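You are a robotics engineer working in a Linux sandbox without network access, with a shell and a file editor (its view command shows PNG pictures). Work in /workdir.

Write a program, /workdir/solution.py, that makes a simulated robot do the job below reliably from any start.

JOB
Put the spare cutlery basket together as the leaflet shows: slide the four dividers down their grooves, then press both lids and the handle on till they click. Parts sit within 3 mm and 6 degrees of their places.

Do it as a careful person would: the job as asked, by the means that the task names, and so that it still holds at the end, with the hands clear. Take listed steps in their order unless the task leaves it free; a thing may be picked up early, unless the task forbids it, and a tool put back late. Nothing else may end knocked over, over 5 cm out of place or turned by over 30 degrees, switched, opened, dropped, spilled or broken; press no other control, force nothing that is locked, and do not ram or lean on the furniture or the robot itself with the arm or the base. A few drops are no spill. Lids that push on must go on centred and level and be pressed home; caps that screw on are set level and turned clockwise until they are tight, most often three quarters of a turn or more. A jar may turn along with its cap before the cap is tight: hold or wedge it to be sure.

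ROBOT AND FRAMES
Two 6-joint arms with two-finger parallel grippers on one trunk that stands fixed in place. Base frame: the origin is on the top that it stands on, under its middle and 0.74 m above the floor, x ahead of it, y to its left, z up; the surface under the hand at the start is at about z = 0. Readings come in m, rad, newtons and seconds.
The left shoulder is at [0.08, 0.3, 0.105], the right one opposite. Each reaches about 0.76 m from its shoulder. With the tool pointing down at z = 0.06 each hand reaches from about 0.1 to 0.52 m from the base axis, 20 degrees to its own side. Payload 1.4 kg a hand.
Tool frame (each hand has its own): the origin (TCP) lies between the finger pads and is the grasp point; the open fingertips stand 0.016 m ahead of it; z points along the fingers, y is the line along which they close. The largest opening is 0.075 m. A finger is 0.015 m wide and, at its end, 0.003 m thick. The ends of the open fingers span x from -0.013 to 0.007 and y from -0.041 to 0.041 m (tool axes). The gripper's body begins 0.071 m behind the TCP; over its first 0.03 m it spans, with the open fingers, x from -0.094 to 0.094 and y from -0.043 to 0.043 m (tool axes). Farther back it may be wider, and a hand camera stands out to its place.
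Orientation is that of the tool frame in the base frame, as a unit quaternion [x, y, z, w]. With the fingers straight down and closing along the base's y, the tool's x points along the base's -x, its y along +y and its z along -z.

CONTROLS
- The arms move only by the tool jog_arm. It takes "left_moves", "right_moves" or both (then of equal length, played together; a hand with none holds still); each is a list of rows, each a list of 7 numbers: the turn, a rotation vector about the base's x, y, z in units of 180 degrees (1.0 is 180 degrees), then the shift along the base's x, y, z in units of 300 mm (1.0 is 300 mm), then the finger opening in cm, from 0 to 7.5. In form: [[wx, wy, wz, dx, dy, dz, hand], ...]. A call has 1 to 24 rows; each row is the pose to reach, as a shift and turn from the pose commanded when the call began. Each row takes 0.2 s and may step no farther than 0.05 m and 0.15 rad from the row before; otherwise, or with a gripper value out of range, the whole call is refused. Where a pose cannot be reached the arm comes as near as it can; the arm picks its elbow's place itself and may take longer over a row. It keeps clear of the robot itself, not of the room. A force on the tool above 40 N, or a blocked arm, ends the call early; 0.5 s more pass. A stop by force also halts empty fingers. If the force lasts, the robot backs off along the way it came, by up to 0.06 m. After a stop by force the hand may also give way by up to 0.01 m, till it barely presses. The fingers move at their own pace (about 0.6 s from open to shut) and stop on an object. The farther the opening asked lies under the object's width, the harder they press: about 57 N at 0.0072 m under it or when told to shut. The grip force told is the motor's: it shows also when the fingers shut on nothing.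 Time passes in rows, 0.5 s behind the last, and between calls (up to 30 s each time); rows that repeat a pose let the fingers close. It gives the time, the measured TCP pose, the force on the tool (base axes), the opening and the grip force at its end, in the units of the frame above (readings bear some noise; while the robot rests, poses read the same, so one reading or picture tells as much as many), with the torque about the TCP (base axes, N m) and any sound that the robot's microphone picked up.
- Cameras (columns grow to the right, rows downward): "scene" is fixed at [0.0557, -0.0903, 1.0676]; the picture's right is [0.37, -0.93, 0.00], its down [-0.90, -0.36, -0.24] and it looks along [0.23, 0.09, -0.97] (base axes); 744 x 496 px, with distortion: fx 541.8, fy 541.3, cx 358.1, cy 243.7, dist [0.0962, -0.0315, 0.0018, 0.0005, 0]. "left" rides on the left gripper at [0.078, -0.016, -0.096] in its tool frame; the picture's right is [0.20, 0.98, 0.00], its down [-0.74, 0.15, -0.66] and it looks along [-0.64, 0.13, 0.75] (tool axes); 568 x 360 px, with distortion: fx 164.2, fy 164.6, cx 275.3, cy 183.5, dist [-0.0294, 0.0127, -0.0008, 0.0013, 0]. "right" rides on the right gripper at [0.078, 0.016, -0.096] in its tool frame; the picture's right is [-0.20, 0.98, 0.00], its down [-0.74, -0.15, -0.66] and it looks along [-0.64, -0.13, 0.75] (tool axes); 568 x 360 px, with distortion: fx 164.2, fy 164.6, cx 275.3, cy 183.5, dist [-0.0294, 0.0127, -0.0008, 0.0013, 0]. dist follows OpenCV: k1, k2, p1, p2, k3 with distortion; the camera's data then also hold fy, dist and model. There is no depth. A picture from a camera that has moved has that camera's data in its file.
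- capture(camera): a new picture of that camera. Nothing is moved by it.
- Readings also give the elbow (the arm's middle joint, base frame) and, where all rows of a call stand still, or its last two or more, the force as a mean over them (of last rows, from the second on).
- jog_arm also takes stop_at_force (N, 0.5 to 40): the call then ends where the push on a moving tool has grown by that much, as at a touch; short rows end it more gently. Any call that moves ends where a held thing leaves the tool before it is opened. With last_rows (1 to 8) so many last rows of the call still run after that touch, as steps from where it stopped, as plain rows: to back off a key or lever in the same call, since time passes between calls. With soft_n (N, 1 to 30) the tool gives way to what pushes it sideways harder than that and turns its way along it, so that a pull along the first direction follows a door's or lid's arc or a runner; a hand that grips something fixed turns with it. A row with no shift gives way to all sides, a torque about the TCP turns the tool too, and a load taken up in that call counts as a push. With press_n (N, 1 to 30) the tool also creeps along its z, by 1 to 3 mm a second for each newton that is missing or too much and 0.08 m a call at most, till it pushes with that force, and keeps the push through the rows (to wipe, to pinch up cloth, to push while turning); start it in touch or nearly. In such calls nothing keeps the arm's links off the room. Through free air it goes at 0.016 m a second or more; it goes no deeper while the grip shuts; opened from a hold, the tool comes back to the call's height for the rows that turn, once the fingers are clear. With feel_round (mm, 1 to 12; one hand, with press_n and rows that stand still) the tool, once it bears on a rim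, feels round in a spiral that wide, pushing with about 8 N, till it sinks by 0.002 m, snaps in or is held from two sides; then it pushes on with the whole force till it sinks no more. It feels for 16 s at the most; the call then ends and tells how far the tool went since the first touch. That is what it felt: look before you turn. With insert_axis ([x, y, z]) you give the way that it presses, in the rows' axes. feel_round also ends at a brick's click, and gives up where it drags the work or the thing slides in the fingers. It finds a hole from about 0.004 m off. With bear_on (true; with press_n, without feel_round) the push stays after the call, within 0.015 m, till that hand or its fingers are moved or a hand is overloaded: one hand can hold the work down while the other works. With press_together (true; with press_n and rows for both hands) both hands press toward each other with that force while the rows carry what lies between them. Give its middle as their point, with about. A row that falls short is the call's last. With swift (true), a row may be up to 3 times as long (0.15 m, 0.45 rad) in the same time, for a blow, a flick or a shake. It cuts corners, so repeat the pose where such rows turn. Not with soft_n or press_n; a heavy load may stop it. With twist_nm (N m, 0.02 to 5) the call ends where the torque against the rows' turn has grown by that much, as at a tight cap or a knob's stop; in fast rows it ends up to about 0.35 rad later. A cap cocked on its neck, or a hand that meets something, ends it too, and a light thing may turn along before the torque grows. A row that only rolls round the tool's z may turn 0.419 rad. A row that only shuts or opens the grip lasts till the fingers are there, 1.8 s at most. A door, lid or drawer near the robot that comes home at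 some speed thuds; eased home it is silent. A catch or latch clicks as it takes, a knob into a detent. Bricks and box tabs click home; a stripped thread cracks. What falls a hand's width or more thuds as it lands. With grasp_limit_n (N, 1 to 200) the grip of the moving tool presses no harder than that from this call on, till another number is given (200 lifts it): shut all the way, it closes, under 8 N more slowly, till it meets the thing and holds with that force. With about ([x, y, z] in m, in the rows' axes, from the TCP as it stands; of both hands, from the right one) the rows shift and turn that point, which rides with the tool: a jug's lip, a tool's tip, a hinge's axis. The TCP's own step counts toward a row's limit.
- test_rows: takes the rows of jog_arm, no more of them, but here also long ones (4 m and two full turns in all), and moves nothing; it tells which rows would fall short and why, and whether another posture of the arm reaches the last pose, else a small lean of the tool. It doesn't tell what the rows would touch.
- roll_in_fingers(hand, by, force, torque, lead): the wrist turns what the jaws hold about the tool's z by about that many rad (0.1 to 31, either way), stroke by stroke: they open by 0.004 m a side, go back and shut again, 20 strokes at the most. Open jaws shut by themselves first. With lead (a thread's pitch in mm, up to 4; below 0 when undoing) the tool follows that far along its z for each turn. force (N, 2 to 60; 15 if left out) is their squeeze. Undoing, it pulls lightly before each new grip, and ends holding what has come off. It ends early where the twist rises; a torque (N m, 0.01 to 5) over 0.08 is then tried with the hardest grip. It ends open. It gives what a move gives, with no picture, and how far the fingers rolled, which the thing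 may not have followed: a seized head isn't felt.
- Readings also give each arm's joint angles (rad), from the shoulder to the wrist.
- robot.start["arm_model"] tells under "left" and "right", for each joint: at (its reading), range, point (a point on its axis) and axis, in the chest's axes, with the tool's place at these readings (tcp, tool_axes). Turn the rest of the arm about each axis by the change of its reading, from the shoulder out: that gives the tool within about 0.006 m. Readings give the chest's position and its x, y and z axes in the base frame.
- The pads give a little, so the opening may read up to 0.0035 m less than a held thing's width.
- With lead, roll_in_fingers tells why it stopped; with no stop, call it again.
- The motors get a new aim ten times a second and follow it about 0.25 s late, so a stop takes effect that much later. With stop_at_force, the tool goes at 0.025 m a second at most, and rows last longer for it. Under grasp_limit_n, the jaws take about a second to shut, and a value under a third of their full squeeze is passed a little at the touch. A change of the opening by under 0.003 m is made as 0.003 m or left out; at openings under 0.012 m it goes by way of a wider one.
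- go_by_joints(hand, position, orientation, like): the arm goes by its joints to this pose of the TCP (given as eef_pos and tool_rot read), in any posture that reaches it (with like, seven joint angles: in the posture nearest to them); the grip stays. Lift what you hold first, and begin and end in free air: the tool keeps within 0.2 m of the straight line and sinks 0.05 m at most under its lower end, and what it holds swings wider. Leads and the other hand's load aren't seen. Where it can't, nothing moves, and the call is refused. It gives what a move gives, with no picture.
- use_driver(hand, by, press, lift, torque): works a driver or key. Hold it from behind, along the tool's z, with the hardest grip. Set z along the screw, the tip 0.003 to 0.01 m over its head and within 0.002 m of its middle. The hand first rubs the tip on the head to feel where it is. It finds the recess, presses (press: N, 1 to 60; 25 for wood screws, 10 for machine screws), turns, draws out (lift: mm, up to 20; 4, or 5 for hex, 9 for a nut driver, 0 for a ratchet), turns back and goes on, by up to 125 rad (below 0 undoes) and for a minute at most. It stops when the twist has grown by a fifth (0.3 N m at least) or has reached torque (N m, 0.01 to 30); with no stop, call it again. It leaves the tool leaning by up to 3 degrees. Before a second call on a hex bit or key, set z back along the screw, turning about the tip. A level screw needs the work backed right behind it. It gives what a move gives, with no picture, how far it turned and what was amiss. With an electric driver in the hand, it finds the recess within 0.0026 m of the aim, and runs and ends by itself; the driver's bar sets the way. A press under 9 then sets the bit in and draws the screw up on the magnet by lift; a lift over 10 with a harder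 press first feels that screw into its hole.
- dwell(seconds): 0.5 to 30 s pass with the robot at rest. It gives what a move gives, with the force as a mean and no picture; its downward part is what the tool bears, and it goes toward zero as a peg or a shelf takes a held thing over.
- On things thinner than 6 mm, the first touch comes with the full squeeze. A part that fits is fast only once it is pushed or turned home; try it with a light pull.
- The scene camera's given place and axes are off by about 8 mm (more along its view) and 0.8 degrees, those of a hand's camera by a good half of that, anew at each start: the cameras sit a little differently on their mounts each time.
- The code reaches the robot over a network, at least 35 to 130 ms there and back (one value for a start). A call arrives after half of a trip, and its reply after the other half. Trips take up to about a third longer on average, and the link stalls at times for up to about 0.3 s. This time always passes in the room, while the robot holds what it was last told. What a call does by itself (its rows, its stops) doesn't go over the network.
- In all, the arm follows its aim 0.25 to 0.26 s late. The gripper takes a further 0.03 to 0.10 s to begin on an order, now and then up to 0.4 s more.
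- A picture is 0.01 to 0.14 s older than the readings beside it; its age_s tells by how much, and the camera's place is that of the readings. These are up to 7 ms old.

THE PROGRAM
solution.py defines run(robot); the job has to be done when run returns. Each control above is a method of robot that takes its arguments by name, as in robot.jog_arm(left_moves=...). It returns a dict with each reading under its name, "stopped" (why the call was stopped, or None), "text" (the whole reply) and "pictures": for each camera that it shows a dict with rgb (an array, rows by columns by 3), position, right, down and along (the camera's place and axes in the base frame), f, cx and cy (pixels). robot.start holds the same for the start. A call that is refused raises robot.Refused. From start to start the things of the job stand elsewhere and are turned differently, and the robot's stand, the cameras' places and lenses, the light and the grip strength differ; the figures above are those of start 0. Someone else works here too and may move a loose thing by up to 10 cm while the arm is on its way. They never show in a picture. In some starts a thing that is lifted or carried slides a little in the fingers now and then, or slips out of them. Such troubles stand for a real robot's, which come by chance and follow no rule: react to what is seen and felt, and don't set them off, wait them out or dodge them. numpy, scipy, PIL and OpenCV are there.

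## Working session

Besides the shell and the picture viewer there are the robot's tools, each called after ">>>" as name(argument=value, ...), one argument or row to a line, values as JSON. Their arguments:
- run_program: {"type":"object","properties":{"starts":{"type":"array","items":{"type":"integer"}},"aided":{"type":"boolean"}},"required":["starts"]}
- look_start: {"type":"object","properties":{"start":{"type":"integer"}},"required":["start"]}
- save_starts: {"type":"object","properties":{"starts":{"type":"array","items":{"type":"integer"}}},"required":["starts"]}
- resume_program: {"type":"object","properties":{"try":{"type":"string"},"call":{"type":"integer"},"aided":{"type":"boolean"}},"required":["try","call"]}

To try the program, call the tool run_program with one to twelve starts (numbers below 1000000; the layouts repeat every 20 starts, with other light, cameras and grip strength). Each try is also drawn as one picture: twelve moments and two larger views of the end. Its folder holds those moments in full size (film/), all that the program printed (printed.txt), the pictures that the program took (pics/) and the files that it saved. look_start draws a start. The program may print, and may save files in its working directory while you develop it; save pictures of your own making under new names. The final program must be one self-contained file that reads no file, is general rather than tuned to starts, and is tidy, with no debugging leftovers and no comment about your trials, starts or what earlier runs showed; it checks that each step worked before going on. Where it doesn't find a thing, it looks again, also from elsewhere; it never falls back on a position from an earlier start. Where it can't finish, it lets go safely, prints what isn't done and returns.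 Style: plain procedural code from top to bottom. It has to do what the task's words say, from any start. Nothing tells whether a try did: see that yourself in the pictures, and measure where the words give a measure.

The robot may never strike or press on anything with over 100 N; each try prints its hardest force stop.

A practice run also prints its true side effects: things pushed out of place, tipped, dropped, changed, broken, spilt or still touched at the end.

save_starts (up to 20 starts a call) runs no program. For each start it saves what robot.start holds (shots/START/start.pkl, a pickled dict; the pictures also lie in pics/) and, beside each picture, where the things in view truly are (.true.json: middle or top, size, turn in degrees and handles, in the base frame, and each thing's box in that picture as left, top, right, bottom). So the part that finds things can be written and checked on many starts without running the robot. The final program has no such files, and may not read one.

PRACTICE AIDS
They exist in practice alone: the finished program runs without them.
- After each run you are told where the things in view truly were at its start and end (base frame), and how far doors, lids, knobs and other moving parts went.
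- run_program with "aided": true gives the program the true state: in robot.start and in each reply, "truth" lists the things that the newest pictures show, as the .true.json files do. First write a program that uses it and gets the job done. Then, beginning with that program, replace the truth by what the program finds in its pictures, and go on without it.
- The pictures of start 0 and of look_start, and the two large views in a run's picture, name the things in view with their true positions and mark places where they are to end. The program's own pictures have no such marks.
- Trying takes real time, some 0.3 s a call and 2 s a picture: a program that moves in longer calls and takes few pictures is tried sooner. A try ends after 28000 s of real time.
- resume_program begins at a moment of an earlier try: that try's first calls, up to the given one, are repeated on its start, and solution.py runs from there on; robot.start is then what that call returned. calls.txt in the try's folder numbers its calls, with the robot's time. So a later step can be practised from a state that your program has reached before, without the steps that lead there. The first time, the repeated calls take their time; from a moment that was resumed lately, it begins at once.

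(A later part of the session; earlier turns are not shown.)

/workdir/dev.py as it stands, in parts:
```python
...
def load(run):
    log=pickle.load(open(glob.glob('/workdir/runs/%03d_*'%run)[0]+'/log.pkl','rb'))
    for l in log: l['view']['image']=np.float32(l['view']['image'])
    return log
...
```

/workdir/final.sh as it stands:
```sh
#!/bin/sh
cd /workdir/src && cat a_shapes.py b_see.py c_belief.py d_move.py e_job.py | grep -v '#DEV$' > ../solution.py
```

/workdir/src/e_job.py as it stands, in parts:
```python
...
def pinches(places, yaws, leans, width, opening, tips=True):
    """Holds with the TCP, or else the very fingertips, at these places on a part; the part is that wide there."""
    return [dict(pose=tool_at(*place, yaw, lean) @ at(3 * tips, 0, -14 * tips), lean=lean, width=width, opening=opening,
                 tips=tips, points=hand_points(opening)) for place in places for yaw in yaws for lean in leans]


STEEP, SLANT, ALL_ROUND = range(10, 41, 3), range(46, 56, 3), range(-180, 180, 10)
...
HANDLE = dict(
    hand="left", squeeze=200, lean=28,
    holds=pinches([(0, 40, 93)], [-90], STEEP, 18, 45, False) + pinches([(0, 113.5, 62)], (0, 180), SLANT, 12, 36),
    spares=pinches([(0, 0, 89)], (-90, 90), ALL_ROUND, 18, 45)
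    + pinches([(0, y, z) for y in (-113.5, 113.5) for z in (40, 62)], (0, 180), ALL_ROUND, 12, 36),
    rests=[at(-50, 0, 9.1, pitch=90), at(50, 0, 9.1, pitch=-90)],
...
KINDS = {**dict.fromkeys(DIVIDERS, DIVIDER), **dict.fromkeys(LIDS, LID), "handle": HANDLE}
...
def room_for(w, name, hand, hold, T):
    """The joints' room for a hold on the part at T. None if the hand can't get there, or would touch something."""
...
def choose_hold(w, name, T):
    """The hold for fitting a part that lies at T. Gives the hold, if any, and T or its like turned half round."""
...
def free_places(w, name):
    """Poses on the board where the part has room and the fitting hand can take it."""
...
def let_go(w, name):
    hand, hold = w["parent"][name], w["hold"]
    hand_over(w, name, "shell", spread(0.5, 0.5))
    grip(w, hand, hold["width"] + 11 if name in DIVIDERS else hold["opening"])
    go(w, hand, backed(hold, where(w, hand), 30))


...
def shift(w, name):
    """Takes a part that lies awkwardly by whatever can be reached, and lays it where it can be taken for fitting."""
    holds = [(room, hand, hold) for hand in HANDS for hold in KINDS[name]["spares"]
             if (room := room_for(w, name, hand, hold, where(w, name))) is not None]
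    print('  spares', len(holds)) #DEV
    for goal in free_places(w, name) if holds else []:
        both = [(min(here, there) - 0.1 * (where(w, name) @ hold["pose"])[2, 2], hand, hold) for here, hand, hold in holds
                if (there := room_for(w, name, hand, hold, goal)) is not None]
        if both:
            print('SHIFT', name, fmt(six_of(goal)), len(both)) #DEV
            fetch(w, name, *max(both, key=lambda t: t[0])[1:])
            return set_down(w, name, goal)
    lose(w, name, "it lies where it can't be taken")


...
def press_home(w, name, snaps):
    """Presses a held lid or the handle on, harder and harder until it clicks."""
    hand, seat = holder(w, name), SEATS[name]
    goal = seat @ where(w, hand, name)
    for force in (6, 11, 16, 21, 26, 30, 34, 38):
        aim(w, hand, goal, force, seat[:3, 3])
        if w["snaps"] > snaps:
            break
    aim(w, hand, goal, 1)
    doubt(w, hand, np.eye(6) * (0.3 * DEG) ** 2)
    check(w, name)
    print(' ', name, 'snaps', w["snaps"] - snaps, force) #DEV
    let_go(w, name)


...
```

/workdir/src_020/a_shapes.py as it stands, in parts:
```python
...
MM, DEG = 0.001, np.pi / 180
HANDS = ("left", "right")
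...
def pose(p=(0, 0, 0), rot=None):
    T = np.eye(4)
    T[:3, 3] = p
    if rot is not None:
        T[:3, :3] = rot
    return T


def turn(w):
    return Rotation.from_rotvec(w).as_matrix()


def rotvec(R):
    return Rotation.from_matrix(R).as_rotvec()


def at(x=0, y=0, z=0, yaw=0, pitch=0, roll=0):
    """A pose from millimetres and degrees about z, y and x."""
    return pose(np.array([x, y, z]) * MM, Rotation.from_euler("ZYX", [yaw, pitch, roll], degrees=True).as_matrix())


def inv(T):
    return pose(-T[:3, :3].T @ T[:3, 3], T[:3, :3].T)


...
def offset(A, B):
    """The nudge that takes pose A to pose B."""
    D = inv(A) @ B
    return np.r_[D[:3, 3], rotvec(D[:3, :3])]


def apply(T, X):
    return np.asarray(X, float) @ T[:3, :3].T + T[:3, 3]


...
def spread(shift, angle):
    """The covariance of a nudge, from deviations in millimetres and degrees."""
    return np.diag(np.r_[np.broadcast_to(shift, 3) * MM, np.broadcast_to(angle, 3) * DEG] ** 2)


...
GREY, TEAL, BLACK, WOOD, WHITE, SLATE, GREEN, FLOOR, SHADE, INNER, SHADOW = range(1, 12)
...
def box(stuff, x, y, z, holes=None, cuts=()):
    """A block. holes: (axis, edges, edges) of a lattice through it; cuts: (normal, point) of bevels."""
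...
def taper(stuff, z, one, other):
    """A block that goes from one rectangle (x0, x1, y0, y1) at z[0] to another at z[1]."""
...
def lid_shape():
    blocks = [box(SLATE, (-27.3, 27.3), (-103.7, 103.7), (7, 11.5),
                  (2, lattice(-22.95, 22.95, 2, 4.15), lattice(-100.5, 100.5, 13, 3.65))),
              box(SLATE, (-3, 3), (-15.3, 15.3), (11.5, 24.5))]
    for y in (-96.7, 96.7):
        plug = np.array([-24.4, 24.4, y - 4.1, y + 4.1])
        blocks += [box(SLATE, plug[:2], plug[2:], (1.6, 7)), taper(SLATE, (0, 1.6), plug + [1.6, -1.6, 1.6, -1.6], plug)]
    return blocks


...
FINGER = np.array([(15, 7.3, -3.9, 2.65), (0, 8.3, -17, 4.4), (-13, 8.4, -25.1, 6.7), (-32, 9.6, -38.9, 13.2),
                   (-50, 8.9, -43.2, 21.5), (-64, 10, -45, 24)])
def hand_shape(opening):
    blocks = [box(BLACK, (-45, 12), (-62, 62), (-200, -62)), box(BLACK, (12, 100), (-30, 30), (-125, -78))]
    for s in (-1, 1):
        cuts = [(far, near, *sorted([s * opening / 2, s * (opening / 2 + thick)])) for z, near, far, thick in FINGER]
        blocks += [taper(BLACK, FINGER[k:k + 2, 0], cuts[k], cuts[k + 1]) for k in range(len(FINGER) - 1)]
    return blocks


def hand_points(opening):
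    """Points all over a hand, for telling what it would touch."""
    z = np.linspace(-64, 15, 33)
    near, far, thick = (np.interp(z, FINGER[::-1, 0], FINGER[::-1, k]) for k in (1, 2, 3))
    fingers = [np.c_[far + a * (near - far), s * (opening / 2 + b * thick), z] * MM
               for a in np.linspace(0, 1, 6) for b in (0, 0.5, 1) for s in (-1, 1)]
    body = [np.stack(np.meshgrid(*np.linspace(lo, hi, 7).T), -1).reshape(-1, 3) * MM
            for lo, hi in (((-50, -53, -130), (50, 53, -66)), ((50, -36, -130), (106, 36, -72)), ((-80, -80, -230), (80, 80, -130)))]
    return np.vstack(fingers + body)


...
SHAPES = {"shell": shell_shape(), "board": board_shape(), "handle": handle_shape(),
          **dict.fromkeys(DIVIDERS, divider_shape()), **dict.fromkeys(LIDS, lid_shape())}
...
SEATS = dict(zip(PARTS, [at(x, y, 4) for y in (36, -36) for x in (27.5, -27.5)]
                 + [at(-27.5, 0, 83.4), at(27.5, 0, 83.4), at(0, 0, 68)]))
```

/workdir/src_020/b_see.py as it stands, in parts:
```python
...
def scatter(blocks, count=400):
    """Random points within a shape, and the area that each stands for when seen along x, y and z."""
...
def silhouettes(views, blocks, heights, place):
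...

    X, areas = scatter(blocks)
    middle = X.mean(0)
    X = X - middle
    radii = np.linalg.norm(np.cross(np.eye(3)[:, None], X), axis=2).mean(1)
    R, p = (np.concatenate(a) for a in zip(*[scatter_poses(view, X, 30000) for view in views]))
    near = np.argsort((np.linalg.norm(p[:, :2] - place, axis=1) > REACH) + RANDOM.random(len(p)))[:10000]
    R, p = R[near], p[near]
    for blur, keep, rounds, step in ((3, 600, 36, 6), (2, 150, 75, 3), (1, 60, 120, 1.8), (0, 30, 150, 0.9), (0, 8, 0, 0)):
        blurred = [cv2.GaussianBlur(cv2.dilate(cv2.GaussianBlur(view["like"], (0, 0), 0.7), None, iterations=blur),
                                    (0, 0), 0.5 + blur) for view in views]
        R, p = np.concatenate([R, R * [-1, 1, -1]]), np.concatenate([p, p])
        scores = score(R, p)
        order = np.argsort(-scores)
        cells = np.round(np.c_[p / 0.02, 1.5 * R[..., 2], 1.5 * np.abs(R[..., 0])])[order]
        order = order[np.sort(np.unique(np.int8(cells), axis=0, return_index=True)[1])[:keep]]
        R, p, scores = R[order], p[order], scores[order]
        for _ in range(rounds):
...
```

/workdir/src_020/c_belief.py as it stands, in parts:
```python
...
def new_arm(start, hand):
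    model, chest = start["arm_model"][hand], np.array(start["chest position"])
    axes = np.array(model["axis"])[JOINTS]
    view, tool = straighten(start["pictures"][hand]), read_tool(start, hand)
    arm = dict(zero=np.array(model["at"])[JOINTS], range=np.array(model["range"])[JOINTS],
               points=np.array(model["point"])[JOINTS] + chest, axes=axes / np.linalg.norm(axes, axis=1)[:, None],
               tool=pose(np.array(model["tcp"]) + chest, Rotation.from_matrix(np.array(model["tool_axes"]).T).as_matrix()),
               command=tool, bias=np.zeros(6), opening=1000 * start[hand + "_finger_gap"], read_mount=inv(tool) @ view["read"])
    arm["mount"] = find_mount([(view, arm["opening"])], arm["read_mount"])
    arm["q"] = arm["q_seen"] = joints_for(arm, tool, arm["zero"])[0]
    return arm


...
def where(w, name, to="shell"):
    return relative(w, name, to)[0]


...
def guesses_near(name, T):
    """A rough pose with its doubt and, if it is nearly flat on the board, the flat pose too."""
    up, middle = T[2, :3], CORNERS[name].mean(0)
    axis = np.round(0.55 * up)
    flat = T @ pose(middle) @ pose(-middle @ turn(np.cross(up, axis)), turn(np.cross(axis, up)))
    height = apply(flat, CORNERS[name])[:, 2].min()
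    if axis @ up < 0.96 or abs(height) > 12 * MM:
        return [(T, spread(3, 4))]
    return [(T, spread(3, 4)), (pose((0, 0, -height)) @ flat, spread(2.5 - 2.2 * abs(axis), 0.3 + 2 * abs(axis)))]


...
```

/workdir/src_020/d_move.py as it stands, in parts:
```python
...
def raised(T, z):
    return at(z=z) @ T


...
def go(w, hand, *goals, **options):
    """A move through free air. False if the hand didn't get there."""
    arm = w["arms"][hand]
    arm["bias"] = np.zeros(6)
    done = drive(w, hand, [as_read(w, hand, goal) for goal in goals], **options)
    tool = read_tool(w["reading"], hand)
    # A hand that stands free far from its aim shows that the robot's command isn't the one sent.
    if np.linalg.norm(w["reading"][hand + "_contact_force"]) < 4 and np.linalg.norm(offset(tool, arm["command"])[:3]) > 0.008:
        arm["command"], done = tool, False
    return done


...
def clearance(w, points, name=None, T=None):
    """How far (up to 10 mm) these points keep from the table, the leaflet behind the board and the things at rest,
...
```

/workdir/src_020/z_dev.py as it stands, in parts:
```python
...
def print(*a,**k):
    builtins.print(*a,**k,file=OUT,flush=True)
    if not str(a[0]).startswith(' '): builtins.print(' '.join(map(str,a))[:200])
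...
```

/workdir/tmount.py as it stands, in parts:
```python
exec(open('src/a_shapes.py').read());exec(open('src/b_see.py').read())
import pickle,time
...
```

```bash
cd /workdir && diff -r src_020 src
```

```text
diff -r src_020/e_job.py src/e_job.py
10c10
< STEEP, ALL_ROUND = range(10, 41, 3), range(-180, 180, 10)
---
> STEEP, SLANT, ALL_ROUND = range(10, 41, 3), range(46, 56, 3), range(-180, 180, 10)
16c16
<     holds=pinches([(0, 0, 75)], [-90], STEEP, 49, 66, False) + pinches([(0, 0, 60)], [-90], (46, 49, 52, 55), 49, 66),
---
>     holds=pinches([(0, 0, 69)], [-90], STEEP, 49, 66, False) + pinches([(0, 0, 60)], [-90], SLANT, 49, 66),
35c35
<     holds=pinches([(0, 40, 99.5)], [-90], STEEP, 18, 45, False),
---
>     holds=pinches([(0, 40, 93)], [-90], STEEP, 18, 45, False) + pinches([(0, 113.5, 62)], (0, 180), SLANT, 12, 36),
38c38
<     rests=[at()],
---
>     rests=[at(-50, 0, 9.1, pitch=90), at(50, 0, 9.1, pitch=-90)],
66c66
<     """The hold for fitting a part that lies at T. Gives its merit, the hold, and T or its like turned half round."""
---
>     """The hold for fitting a part that lies at T. Gives the hold, if any, and T or its like turned half round."""
75,76c75,77
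<                 tried.append((there + 0.4 * here + 0.1 * facing - 0.003 * abs(hold["lean"] - kind["lean"]), hold, lying))
<     return max(tried, key=lambda t: t[0])
---
>                 merit = there + 0.4 * here + 0.1 * facing - 0.003 * abs(hold["lean"] - kind["lean"]) - 0.4 * hold["tips"]
>                 tried.append((merit, hold, lying))
>     return max(tried, key=lambda t: t[0])[1:]
88c89
<                 if on_board and clearance(w, lying + [0, 0, 7 * MM], name) > 6 and choose_hold(w, name, T)[0] > 0.03:
---
>                 if on_board and clearance(w, lying + [0, 0, 7 * MM], name) > 6 and choose_hold(w, name, T)[0]:
312c313
<     for z in (50, 34):
---
>     for z in (54, 40):
354c355
<         _, hold, lying = choose_hold(w, name, where(w, name))
---
>         hold, lying = choose_hold(w, name, where(w, name))
365a367,368
>         elif hold["tips"]:
>             return let_go(w, name)
diff -r src_020/y_move.py src/y_move.py
11c11
<                 _, hold, lying = choose_hold(w, name, where(w, name))
---
>                 hold, lying = choose_hold(w, name, where(w, name))
```

```bash
cd /workdir && cat > t19.py <<'EOF'
exec(open('dev.py').read()); exec(open('src/e_job.py').read())
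w0=pickle.load(open('w1.pkl','rb'))
name='handle'
w=copy.deepcopy(w0)
for h in HANDS: w['est'][h]*=0
w['est'].update(SEATS)
for sx,sy in ((243,-115),(243,35),(293,35),(293,-115)):
    w['est']['shell']=at(sx,sy,22)
    out=[]
    for hand in HANDS:
      for y in (113.5,-113.5):
        for yaw in (0,180):
            for hold in pinches([(0,y,62)],[yaw],range(34,60,3),12,36):
                r=room_for(w,name,hand,hold,raised(SEATS[name],15))
                if r is not None and r>0: out.append((hand[0],y,yaw,hold['lean'],round(float(r),2)))
    print(sx,sy,out,flush=True)
EOF
time python t19.py
```

```text
243 -115 []
243 35 []
293 35 []
293 -115 []
real	0m10.376s
user	0m9.385s
sys	0m0.379s
```

```bash
cd /workdir && cat > t19.py <<'EOF'
exec(open('dev.py').read()); exec(open('src/e_job.py').read())
w0=pickle.load(open('w1.pkl','rb'))
name='handle'
w=copy.deepcopy(w0)
for h in HANDS: w['est'][h]*=0
w['est'].update(SEATS)
for sx,sy in ((243,-115),(243,35),(293,35),(293,-115)):
    w['est']['shell']=at(sx,sy,22)
    out=[]
    for hand in HANDS:
      for y,z in ((113.5,40),(-113.5,40),(113.5,50),(-113.5,50)):
        for yaw in (0,180):
            for hold in pinches([(0,y,z)],[yaw],(-55,-50,-45,-40,40,45,50,55),12,30):
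                r=room_for(w,name,hand,hold,raised(SEATS[name],15))
                if r is not None and r>0: out.append((hand[0],int(y),z,yaw,hold['lean'],round(float(r),2)))
    print(sx,sy,out,flush=True)
EOF
time python t19.py
```

```text
243 -115 [('l', 113, 40, 0, 55, 0.15), ('l', 113, 40, 180, -55, 0.15), ('l', 113, 40, 180, -50, 0.15), ('l', 113, 40, 180, -45, 0.15), ('l', 113, 40, 180, -40, 0.15), ('l', 113, 50, 180, -55, 0.15), ('l', 113, 50, 180, -50, 0.15), ('l', 113, 50, 180, -45, 0.15), ('l', 113, 50, 180, -40, 0.15), ('r', 113, 40, 0, 55, 0.15), ('r', 113, 40, 180, -55, 0.15), ('r', 113, 40, 180, -50, 0.15), ('r', 113, 40, 180, -45, 0.15), ('r', 113, 40, 180, -40, 0.15), ('r', 113, 50, 180, -55, 0.15), ('r', 113, 50, 180, -50, 0.15), ('r', 113, 50, 180, -45, 0.15), ('r', 113, 50, 180, -40, 0.15)]
243 35 [('l', -113, 40, 0, 55, 0.15), ('l', -113, 40, 180, -55, 0.15), ('l', -113, 40, 180, -50, 0.15), ('l', -113, 40, 180, -45, 0.15), ('l', -113, 40, 180, -40, 0.15), ('l', -113, 50, 180, -55, 0.15), ('l', -113, 50, 180, -50, 0.15), ('l', -113, 50, 180, -45, 0.15), ('l', -113, 50, 180, -40, 0.15), ('r', 113, 40, 0, 55, 0.04), ('r', 113, 40, 180, -55, 0.15), ('r', 113, 40, 180, -50, 0.13), ('r', 113, 40, 180, -45, 0.09), ('r', 113, 40, 180, -40, 0.04), ('r', -113, 40, 0, 55, 0.15), ('r', -113, 40, 180, -55, 0.15), ('r', -113, 40, 180, -50, 0.15), ('r', -113, 40, 180, -45, 0.15), ('r', -113, 40, 180, -40, 0.15), ('r', 113, 50, 180, -55, 0.12), ('r', 113, 50, 180, -50, 0.09), ('r', 113, 50, 180, -45, 0.04), ('r', -113, 50, 180, -55, 0.15), ('r', -113, 50, 180, -50, 0.15), ('r', -113, 50, 180, -45, 0.15), ('r', -113, 50, 180, -40, 0.15)]
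293 35 [('l', -113, 40, 0, 55, 0.15), ('l', -113, 40, 180, -55, 0.15), ('l', -113, 40, 180, -50, 0.15), ('l', -113, 40, 180, -45, 0.15), ('l', -113, 40, 180, -40, 0.15), ('l', -113, 50, 180, -55, 0.15), ('l', -113, 50, 180, -50, 0.15), ('l', -113, 50, 180, -45, 0.15), ('l', -113, 50, 180, -40, 0.15), ('r', 113, 40, 0, 55, 0.15), ('r', 113, 40, 180, -55, 0.15), ('r', 113, 40, 180, -50, 0.15), ('r', 113, 40, 180, -45, 0.15), ('r', 113, 40, 180, -40, 0.14), ('r', -113, 40, 0, 55, 0.15), ('r', -113, 40, 180, -55, 0.04), ('r', -113, 40, 180, -50, 0.04), ('r', -113, 40, 180, -45, 0.03), ('r', -113, 40, 180, -40, 0.02), ('r', 113, 50, 180, -55, 0.15), ('r', 113, 50, 180, -50, 0.15), ('r', 113, 50, 180, -45, 0.15), ('r', 113, 50, 180, -40, 0.09), ('r', -113, 50, 180, -55, 0.04), ('r', -113, 50, 180, -50, 0.04), ('r', -113, 50, 180, -45, 0.03), ('r', -113, 50, 180, -40, 0.02)]
293 -115 [('l', 113, 40, 0, 55, 0.15), ('l', 113, 40, 180, -55, 0.14), ('l', 113, 40, 180, -50, 0.15), ('l', 113, 40, 180, -45, 0.14), ('l', 113, 40, 180, -40, 0.13), ('l', 113, 50, 180, -55, 0.14), ('l', 113, 50, 180, -50, 0.15), ('l', 113, 50, 180, -45, 0.14), ('l', 113, 50, 180, -40, 0.13), ('r', 113, 40, 0, 55, 0.15), ('r', 113, 40, 180, -55, 0.14), ('r', 113, 40, 180, -50, 0.14), ('r', 113, 40, 180, -45, 0.14), ('r', 113, 40, 180, -40, 0.13), ('r', 113, 50, 180, -55, 0.14), ('r', 113, 50, 180, -50, 0.14), ('r', 113, 50, 180, -45, 0.14), ('r', 113, 50, 180, -40, 0.13)]
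real	0m29.226s
user	0m27.430s
sys	0m0.526s
```

```bash
cd /workdir && python - <<'EOF'
p='src/e_job.py'; s=open(p).read()
s=s.replace("""    holds=pinches([(0, 40, 93)], [-90], STEEP, 18, 45, False) + pinches([(0, 113.5, 62)], (0, 180), SLANT, 12, 36),
    spares=pinches([(0, 0, 89)], (-90, 90), ALL_ROUND, 18, 45)
    + pinches([(0, y, z) for y in (-113.5, 113.5) for z in (40, 62)], (0, 180), ALL_ROUND, 12, 36),""",
"""    holds=pinches([(0, 40, 93)], [-90], STEEP, 18, 45, False)
    + pinches([(0, -113.5, 40), (0, 113.5, 40)], [0], SLANT, 12, 30),
    spares=pinches([(0, 0, 89)], (-90, 90), ALL_ROUND, 18, 45)
    + pinches([(0, y, z) for y in (-113.5, 113.5) for z in (40, 62)], (0, 180), ALL_ROUND, 12, 30),""")
open(p,'w').write(s)
EOF
cat > t19.py <<'EOF'
exec(open('dev.py').read()); exec(open('src/e_job.py').read())
w0=pickle.load(open('w1.pkl','rb'))
name='handle'
w=copy.deepcopy(w0)
for h in HANDS: w['est'][h]*=0
w['est'].update(SEATS)
points=scatter(SHAPES[name])[0]
for sx,sy in ((243,-115),(243,35),(293,35),(293,-115)):
  w['est']['shell']=at(sx,sy,22); out=[]
  for rest in HANDLE['rests'][:1]:
    for x,y in ((150,-15),(150,-60),(-33,240),(-33,265),(120,-240),(60,-240),(0,-240)):
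        for yaw in (0,180,30,-150,-30,150):
            T=at(x,y,0,yaw)@rest; lying=apply(T,points)
            if np.all(np.abs(lying[:, :2] / MM - [70, 0]) < [158, 425]):
                c=clearance(w, lying + [0, 0, 7 * MM], name)
                if c>2:
                    h=choose_hold(w,name,T)[0]
                    out.append((x,y,yaw,round(c),h and (h['lean'],int(h['pose'][1,3]*1000))))
  print(sx,sy,out,flush=True)
EOF
time python t19.py
```

```text
243 -115 [(150, -15, 0, 7, None), (150, -15, 180, 7, None), (150, -60, 0, 7, None), (150, -60, 180, 7, None), (-33, 240, 0, 4, None), (-33, 240, 180, 6, None), (-33, 265, 0, 5, None), (-33, 265, 180, 5, (55, 113)), (120, -240, 0, 7, None), (120, -240, 180, 7, None), (120, -240, 30, 7, None), (120, -240, -150, 7, None), (120, -240, -30, 7, None), (120, -240, 150, 7, None), (60, -240, 0, 7, None), (60, -240, 180, 7, None), (60, -240, 30, 6, None), (60, -240, -30, 7, None), (60, -240, 150, 7, None), (0, -240, 0, 7, None), (0, -240, 180, 7, None)]
243 35 [(150, -15, 0, 7, None), (150, -15, 180, 7, None), (150, -60, 0, 7, None), (150, -60, 180, 7, None), (-33, 240, 0, 4, None), (-33, 240, 180, 6, None), (-33, 265, 0, 5, None), (-33, 265, 180, 5, None), (120, -240, 0, 7, None), (120, -240, 180, 7, None), (120, -240, 30, 7, None), (120, -240, -150, 7, None), (120, -240, -30, 7, None), (120, -240, 150, 7, None), (60, -240, 0, 7, None), (60, -240, 180, 7, None), (60, -240, 30, 6, None), (60, -240, -30, 7, None), (60, -240, 150, 7, None), (0, -240, 0, 7, None), (0, -240, 180, 7, None)]
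293 35 [(150, -15, 0, 7, None), (150, -15, 180, 7, None), (150, -60, 0, 7, None), (150, -60, 180, 7, None), (-33, 240, 0, 4, None), (-33, 240, 180, 6, None), (-33, 265, 0, 5, None), (-33, 265, 180, 5, None), (120, -240, 0, 7, None), (120, -240, 180, 7, None), (120, -240, 30, 7, None), (120, -240, -150, 7, None), (120, -240, -30, 7, None), (120, -240, 150, 7, None), (60, -240, 0, 7, None), (60, -240, 180, 7, None), (60, -240, 30, 6, None), (60, -240, -30, 7, None), (60, -240, 150, 7, None), (0, -240, 0, 7, None), (0, -240, 180, 7, None)]
293 -115 [(150, -15, 0, 7, None), (150, -15, 180, 7, None), (150, -60, 0, 7, None), (150, -60, 180, 7, None), (-33, 240, 0, 4, None), (-33, 240, 180, 6, None), (-33, 265, 0, 5, None), (-33, 265, 180, 5, (55, 113)), (120, -240, 0, 7, None), (120, -240, 180, 7, None), (120, -240, 30, 7, None), (120, -240, -150, 7, None), (120, -240, -30, 7, None), (120, -240, 150, 7, None), (60, -240, 0, 7, None), (60, -240, 180, 7, None), (60, -240, 30, 6, None), (60, -240, -30, 7, None), (60, -240, 150, 7, None), (0, -240, 0, 7, None), (0, -240, 180, 7, None)]
real	0m23.282s
user	0m22.906s
sys	0m0.280s
```

```bash
cd /workdir && python - <<'EOF'
p='src/e_job.py'; s=open(p).read()
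s=s.replace("""    holds=pinches([(0, 40, 93)], [-90], STEEP, 18, 45, False)
    + pinches([(0, -113.5, 40), (0, 113.5, 40)], [0], SLANT, 12, 30),
""","""    holds=pinches([(0, 40, 93)], [-90], STEEP, 18, 45, False),
""")
s=s.replace("rests=[at(-50, 0, 9.1, pitch=90), at(50, 0, 9.1, pitch=-90)],","rests=[at()],")
s=s.replace("""        elif hold["tips"]:
            return let_go(w, name)
""","")
open(p,'w').write(s)
EOF
cat > t19.py <<'EOF'
exec(open('dev.py').read()); exec(open('src/e_job.py').read())
w0=pickle.load(open('w1.pkl','rb'))
name='handle'
w=copy.deepcopy(w0)
for h in HANDS: w['est'][h]*=0
w['est'].update(SEATS)
for sx,sy in ((243,-115),(293,35)):
  w['est']['shell']=at(sx,sy,22); out=[]
  places=list(free_places(w,name)); print(len(places))
  for x,y,yaw in ((150,-15,0),(150,-15,180),(120,-240,30),(-33,265,0),(-33,265,180)):
    T=at(x,y,0,yaw)@at(-50,0,9.1,pitch=90)
    holds=[(room, hand, hold) for hand in HANDS for hold in KINDS[name]["spares"] if (room := room_for(w, name, hand, hold, T)) is not None]
    n=[sum(room_for(w,name,hand,hold,g) is not None for _,hand,hold in holds) for g in places]
    print(sx,sy,x,y,yaw,len(holds),n,flush=True)
EOF
time python t19.py
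```

```text
25
243 -115 150 -15 0 4 [0, 0, 0, 0, 0, 0, 0, 0, 0, 0, 0, 0, 0, 0, 0, 0, 0, 0, 0, 0, 0, 0, 0, 0, 0]
243 -115 150 -15 180 4 [0, 0, 0, 0, 0, 0, 0, 0, 0, 0, 0, 0, 0, 0, 0, 0, 0, 0, 0, 0, 0, 0, 0, 0, 0]
243 -115 120 -240 30 18 [0, 0, 0, 0, 0, 0, 0, 0, 0, 0, 0, 0, 0, 0, 0, 0, 0, 0, 0, 0, 0, 0, 0, 0, 0]
243 -115 -33 265 0 18 [0, 0, 0, 0, 0, 0, 0, 0, 0, 0, 0, 0, 0, 0, 0, 0, 0, 0, 0, 0, 0, 0, 0, 0, 0]
243 -115 -33 265 180 4 [0, 0, 1, 0, 0, 0, 0, 0, 0, 0, 0, 0, 0, 0, 0, 0, 0, 0, 0, 0, 1, 0, 0, 0, 0]
26
293 35 150 -15 0 1 [0, 0, 0, 0, 0, 0, 0, 0, 0, 0, 0, 0, 0, 0, 0, 0, 0, 0, 0, 0, 0, 0, 0, 0, 0, 0]
293 35 150 -15 180 1 [0, 0, 0, 0, 0, 0, 0, 0, 0, 0, 0, 0, 0, 0, 0, 0, 0, 0, 0, 0, 0, 0, 0, 0, 0, 0]
293 35 120 -240 30 9 [0, 0, 0, 0, 0, 0, 0, 0, 0, 0, 0, 0, 0, 0, 0, 0, 0, 0, 0, 0, 0, 0, 0, 0, 0, 0]
293 35 -33 265 0 16 [0, 0, 0, 0, 0, 0, 0, 0, 0, 0, 0, 0, 0, 0, 0, 0, 0, 0, 0, 0, 0, 0, 0, 0, 0, 0]
293 35 -33 265 180 10 [0, 0, 0, 0, 0, 0, 0, 0, 0, 0, 0, 0, 0, 0, 0, 0, 0, 0, 0, 0, 0, 0, 0, 0, 0, 0]
real	2m17.801s
user	2m13.777s
sys	0m0.376s
```

```bash
cd /workdir && python - <<'EOF'
p='src/e_job.py'; s=open(p).read()
s=s.replace("""    spares=pinches([(0, 0, 89)], (-90, 90), ALL_ROUND, 18, 45)
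    + pinches([(0, y, z) for y in (-113.5, 113.5) for z in (40, 62)], (0, 180), ALL_ROUND, 12, 30),
""","""    spares=pinches([(0, 0, 89)], (-90, 90), ALL_ROUND, 18, 45),
""")
open(p,'w').write(s)
EOF
./final.sh && cat > lint.py <<'EOF'
import ast,re,collections
src=open('solution.py').read(); t=ast.parse(src)
loads=collections.Counter(n.id for n in ast.walk(t) if isinstance(n,ast.Name) and isinstance(n.ctx,ast.Load))
top=set()
for n in t.body:
    if isinstance(n,(ast.FunctionDef,ast.ClassDef)): top.add(n.name)
    elif isinstance(n,ast.Assign):
        top|={m.id for x in n.targets for m in ast.walk(x) if isinstance(m,ast.Name)}
print('unused top',[n for n in top if not loads[n]])
import builtins
for f in t.body:
    if isinstance(f,ast.FunctionDef):
        st={n.id for n in ast.walk(f) if isinstance(n,ast.Name) and isinstance(n.ctx,ast.Store)}|{a.arg for n in ast.walk(f) if isinstance(n,ast.arguments) for a in n.args+n.kwonlyargs+[x for x in (n.vararg,n.kwarg) if x]}|{n.name for n in ast.walk(f) if isinstance(n,(ast.FunctionDef,ast.ExceptHandler)) and n is not f and n.name}
        ld={n.id for n in ast.walk(f) if isinstance(n,ast.Name) and isinstance(n.ctx,ast.Load)}
        if st-ld-{'_'}: print('unused in',f.name,st-ld-{'_'})
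        und=ld-st-top-set(dir(builtins))-{'np','cv2','Rotation'}
        if und: print('UNDEFINED in',f.name,und)
print('long',[(i+1,len(l)) for i,l in enumerate(src.split('\n')) if len(l)>120]); print(len(src.split('\n')),'lines')
EOF
python lint.py; grep -n "print" solution.py
```

```text
unused top ['run']
unused in hand_shape {'z'}
long [(134, 121), (172, 133), (498, 123), (566, 123), (567, 127), (817, 121), (983, 126), (1119, 121), (1260, 122)]
1438 lines
1417:                print(f"{name}: it is nowhere to be seen")
1420:            print(f"{name}: {setback}")
1430:        print("The kit wasn't found; nothing is done.")
1434:            print("Not done:", ", ".join(PARTS[PARTS.index(name):]))
```

```bash
cd /workdir && python - <<'EOF'
def sub(p,a,b):
    s=open(p).read(); assert s.count(a)==1,(p,a,s.count(a)); open(p,'w').write(s.replace(a,b))
sub('src/a_shapes.py',"""        blocks += [box(SLATE, plug[:2], plug[2:], (1.6, 7)), taper(SLATE, (0, 1.6), plug + [1.6, -1.6, 1.6, -1.6], plug)]
""","""        blocks += [box(SLATE, plug[:2], plug[2:], (1.6, 7)),
                   taper(SLATE, (0, 1.6), plug + [1.6, -1.6, 1.6, -1.6], plug)]
""")
sub('src/a_shapes.py',"""            for lo, hi in (((-50, -53, -130), (50, 53, -66)), ((50, -36, -130), (106, 36, -72)), ((-80, -80, -230), (80, 80, -130)))]
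""","""            for lo, hi in (((-50, -53, -130), (50, 53, -66)), ((50, -36, -130), (106, 36, -72)),
                           ((-80, -80, -230), (80, 80, -130)))]
""")
sub('src/a_shapes.py',"for z, near, far, thick in FINGER]","for _, near, far, thick in FINGER]")
sub('src/b_see.py',"""    for blur, keep, rounds, step in ((3, 600, 36, 6), (2, 150, 75, 3), (1, 60, 120, 1.8), (0, 30, 150, 0.9), (0, 8, 0, 0)):
""","""    stages = (3, 600, 36, 6), (2, 150, 75, 3), (1, 60, 120, 1.8), (0, 30, 150, 0.9), (0, 8, 0, 0)
    for blur, keep, rounds, step in stages:
""")
sub('src/c_belief.py',"""               tool=pose(np.array(model["tcp"]) + chest, Rotation.from_matrix(np.array(model["tool_axes"]).T).as_matrix()),
               command=tool, bias=np.zeros(6), opening=1000 * start[hand + "_finger_gap"], read_mount=inv(tool) @ view["read"])
""","""               tool=pose(model["tcp"] + chest, turn(rotvec(np.array(model["tool_axes"]).T))),
               command=tool, bias=np.zeros(6), opening=1000 * start[hand + "_finger_gap"],
               read_mount=inv(tool) @ view["read"])
""")
sub('src/c_belief.py',"""    return [(T, spread(3, 4)), (pose((0, 0, -height)) @ flat, spread(2.5 - 2.2 * abs(axis), 0.3 + 2 * abs(axis)))]
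""","""    return [(T, spread(3, 4)), (pose((0, 0, -height)) @ flat, spread(2.5 - 2.2 * abs(axis), 0.3 + 2 * abs(axis)))]
""")
sub('src/d_move.py',"""    if np.linalg.norm(w["reading"][hand + "_contact_force"]) < 4 and np.linalg.norm(offset(tool, arm["command"])[:3]) > 0.008:
""","""    free = np.linalg.norm(w["reading"][hand + "_contact_force"]) < 4
    if free and np.linalg.norm(offset(tool, arm["command"])[:3]) > 8 * MM:
""")
sub('src/e_job.py',"""                merit = there + 0.4 * here + 0.1 * facing - 0.003 * abs(hold["lean"] - kind["lean"]) - 0.4 * hold["tips"]
""","""                merit = there + 0.4 * (here - hold["tips"]) + 0.1 * facing - 0.003 * abs(hold["lean"] - kind["lean"])
""")
sub('src/e_job.py',"""        both = [(min(here, there) - 0.1 * (where(w, name) @ hold["pose"])[2, 2], hand, hold) for here, hand, hold in holds
                if (there := room_for(w, name, hand, hold, goal)) is not None]
""","""        both = [(min(here, there) - 0.1 * (where(w, name) @ hold["pose"])[2, 2], hand, hold)
                for here, hand, hold in holds if (there := room_for(w, name, hand, hold, goal)) is not None]
""")
sub('src/e_job.py',"""    print(' ', name, 'snaps', w["snaps"] - snaps, force) #DEV
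""","""    print(' ', name, 'snaps', w["snaps"] - snaps, force) #DEV
""")
EOF
./final.sh; python lint.py; awk 'length>120{print NR": "$0}' solution.py
```

```text
unused top ['run']
long [(821, 121)]
1443 lines
821:             dx = max(tried, key=lambda t: t[0])[1] + w["cov"] @ jac.T @ np.linalg.solve(cov, [0, start * MM, 0, 0, 0, 0])
```

```bash
cd /workdir && python - <<'EOF'
def sub(p,a,b):
    s=open(p).read(); assert s.count(a)==1,(p,a,s.count(a)); open(p,'w').write(s.replace(a,b))
sub('src/c_belief.py',"""            dx = max(tried, key=lambda t: t[0])[1] + w["cov"] @ jac.T @ np.linalg.solve(cov, [0, start * MM, 0, 0, 0, 0])
""","""            aside = w["cov"] @ jac.T @ np.linalg.solve(cov, [0, start * MM, 0, 0, 0, 0])
            dx = max(tried, key=lambda t: t[0])[1] + aside
""")
EOF
./final.sh; python lint.py; python -c "import solution" ; rm -rf src_021; cp -r src src_021
```

```text
unused top ['run']
long []
1444 lines
```

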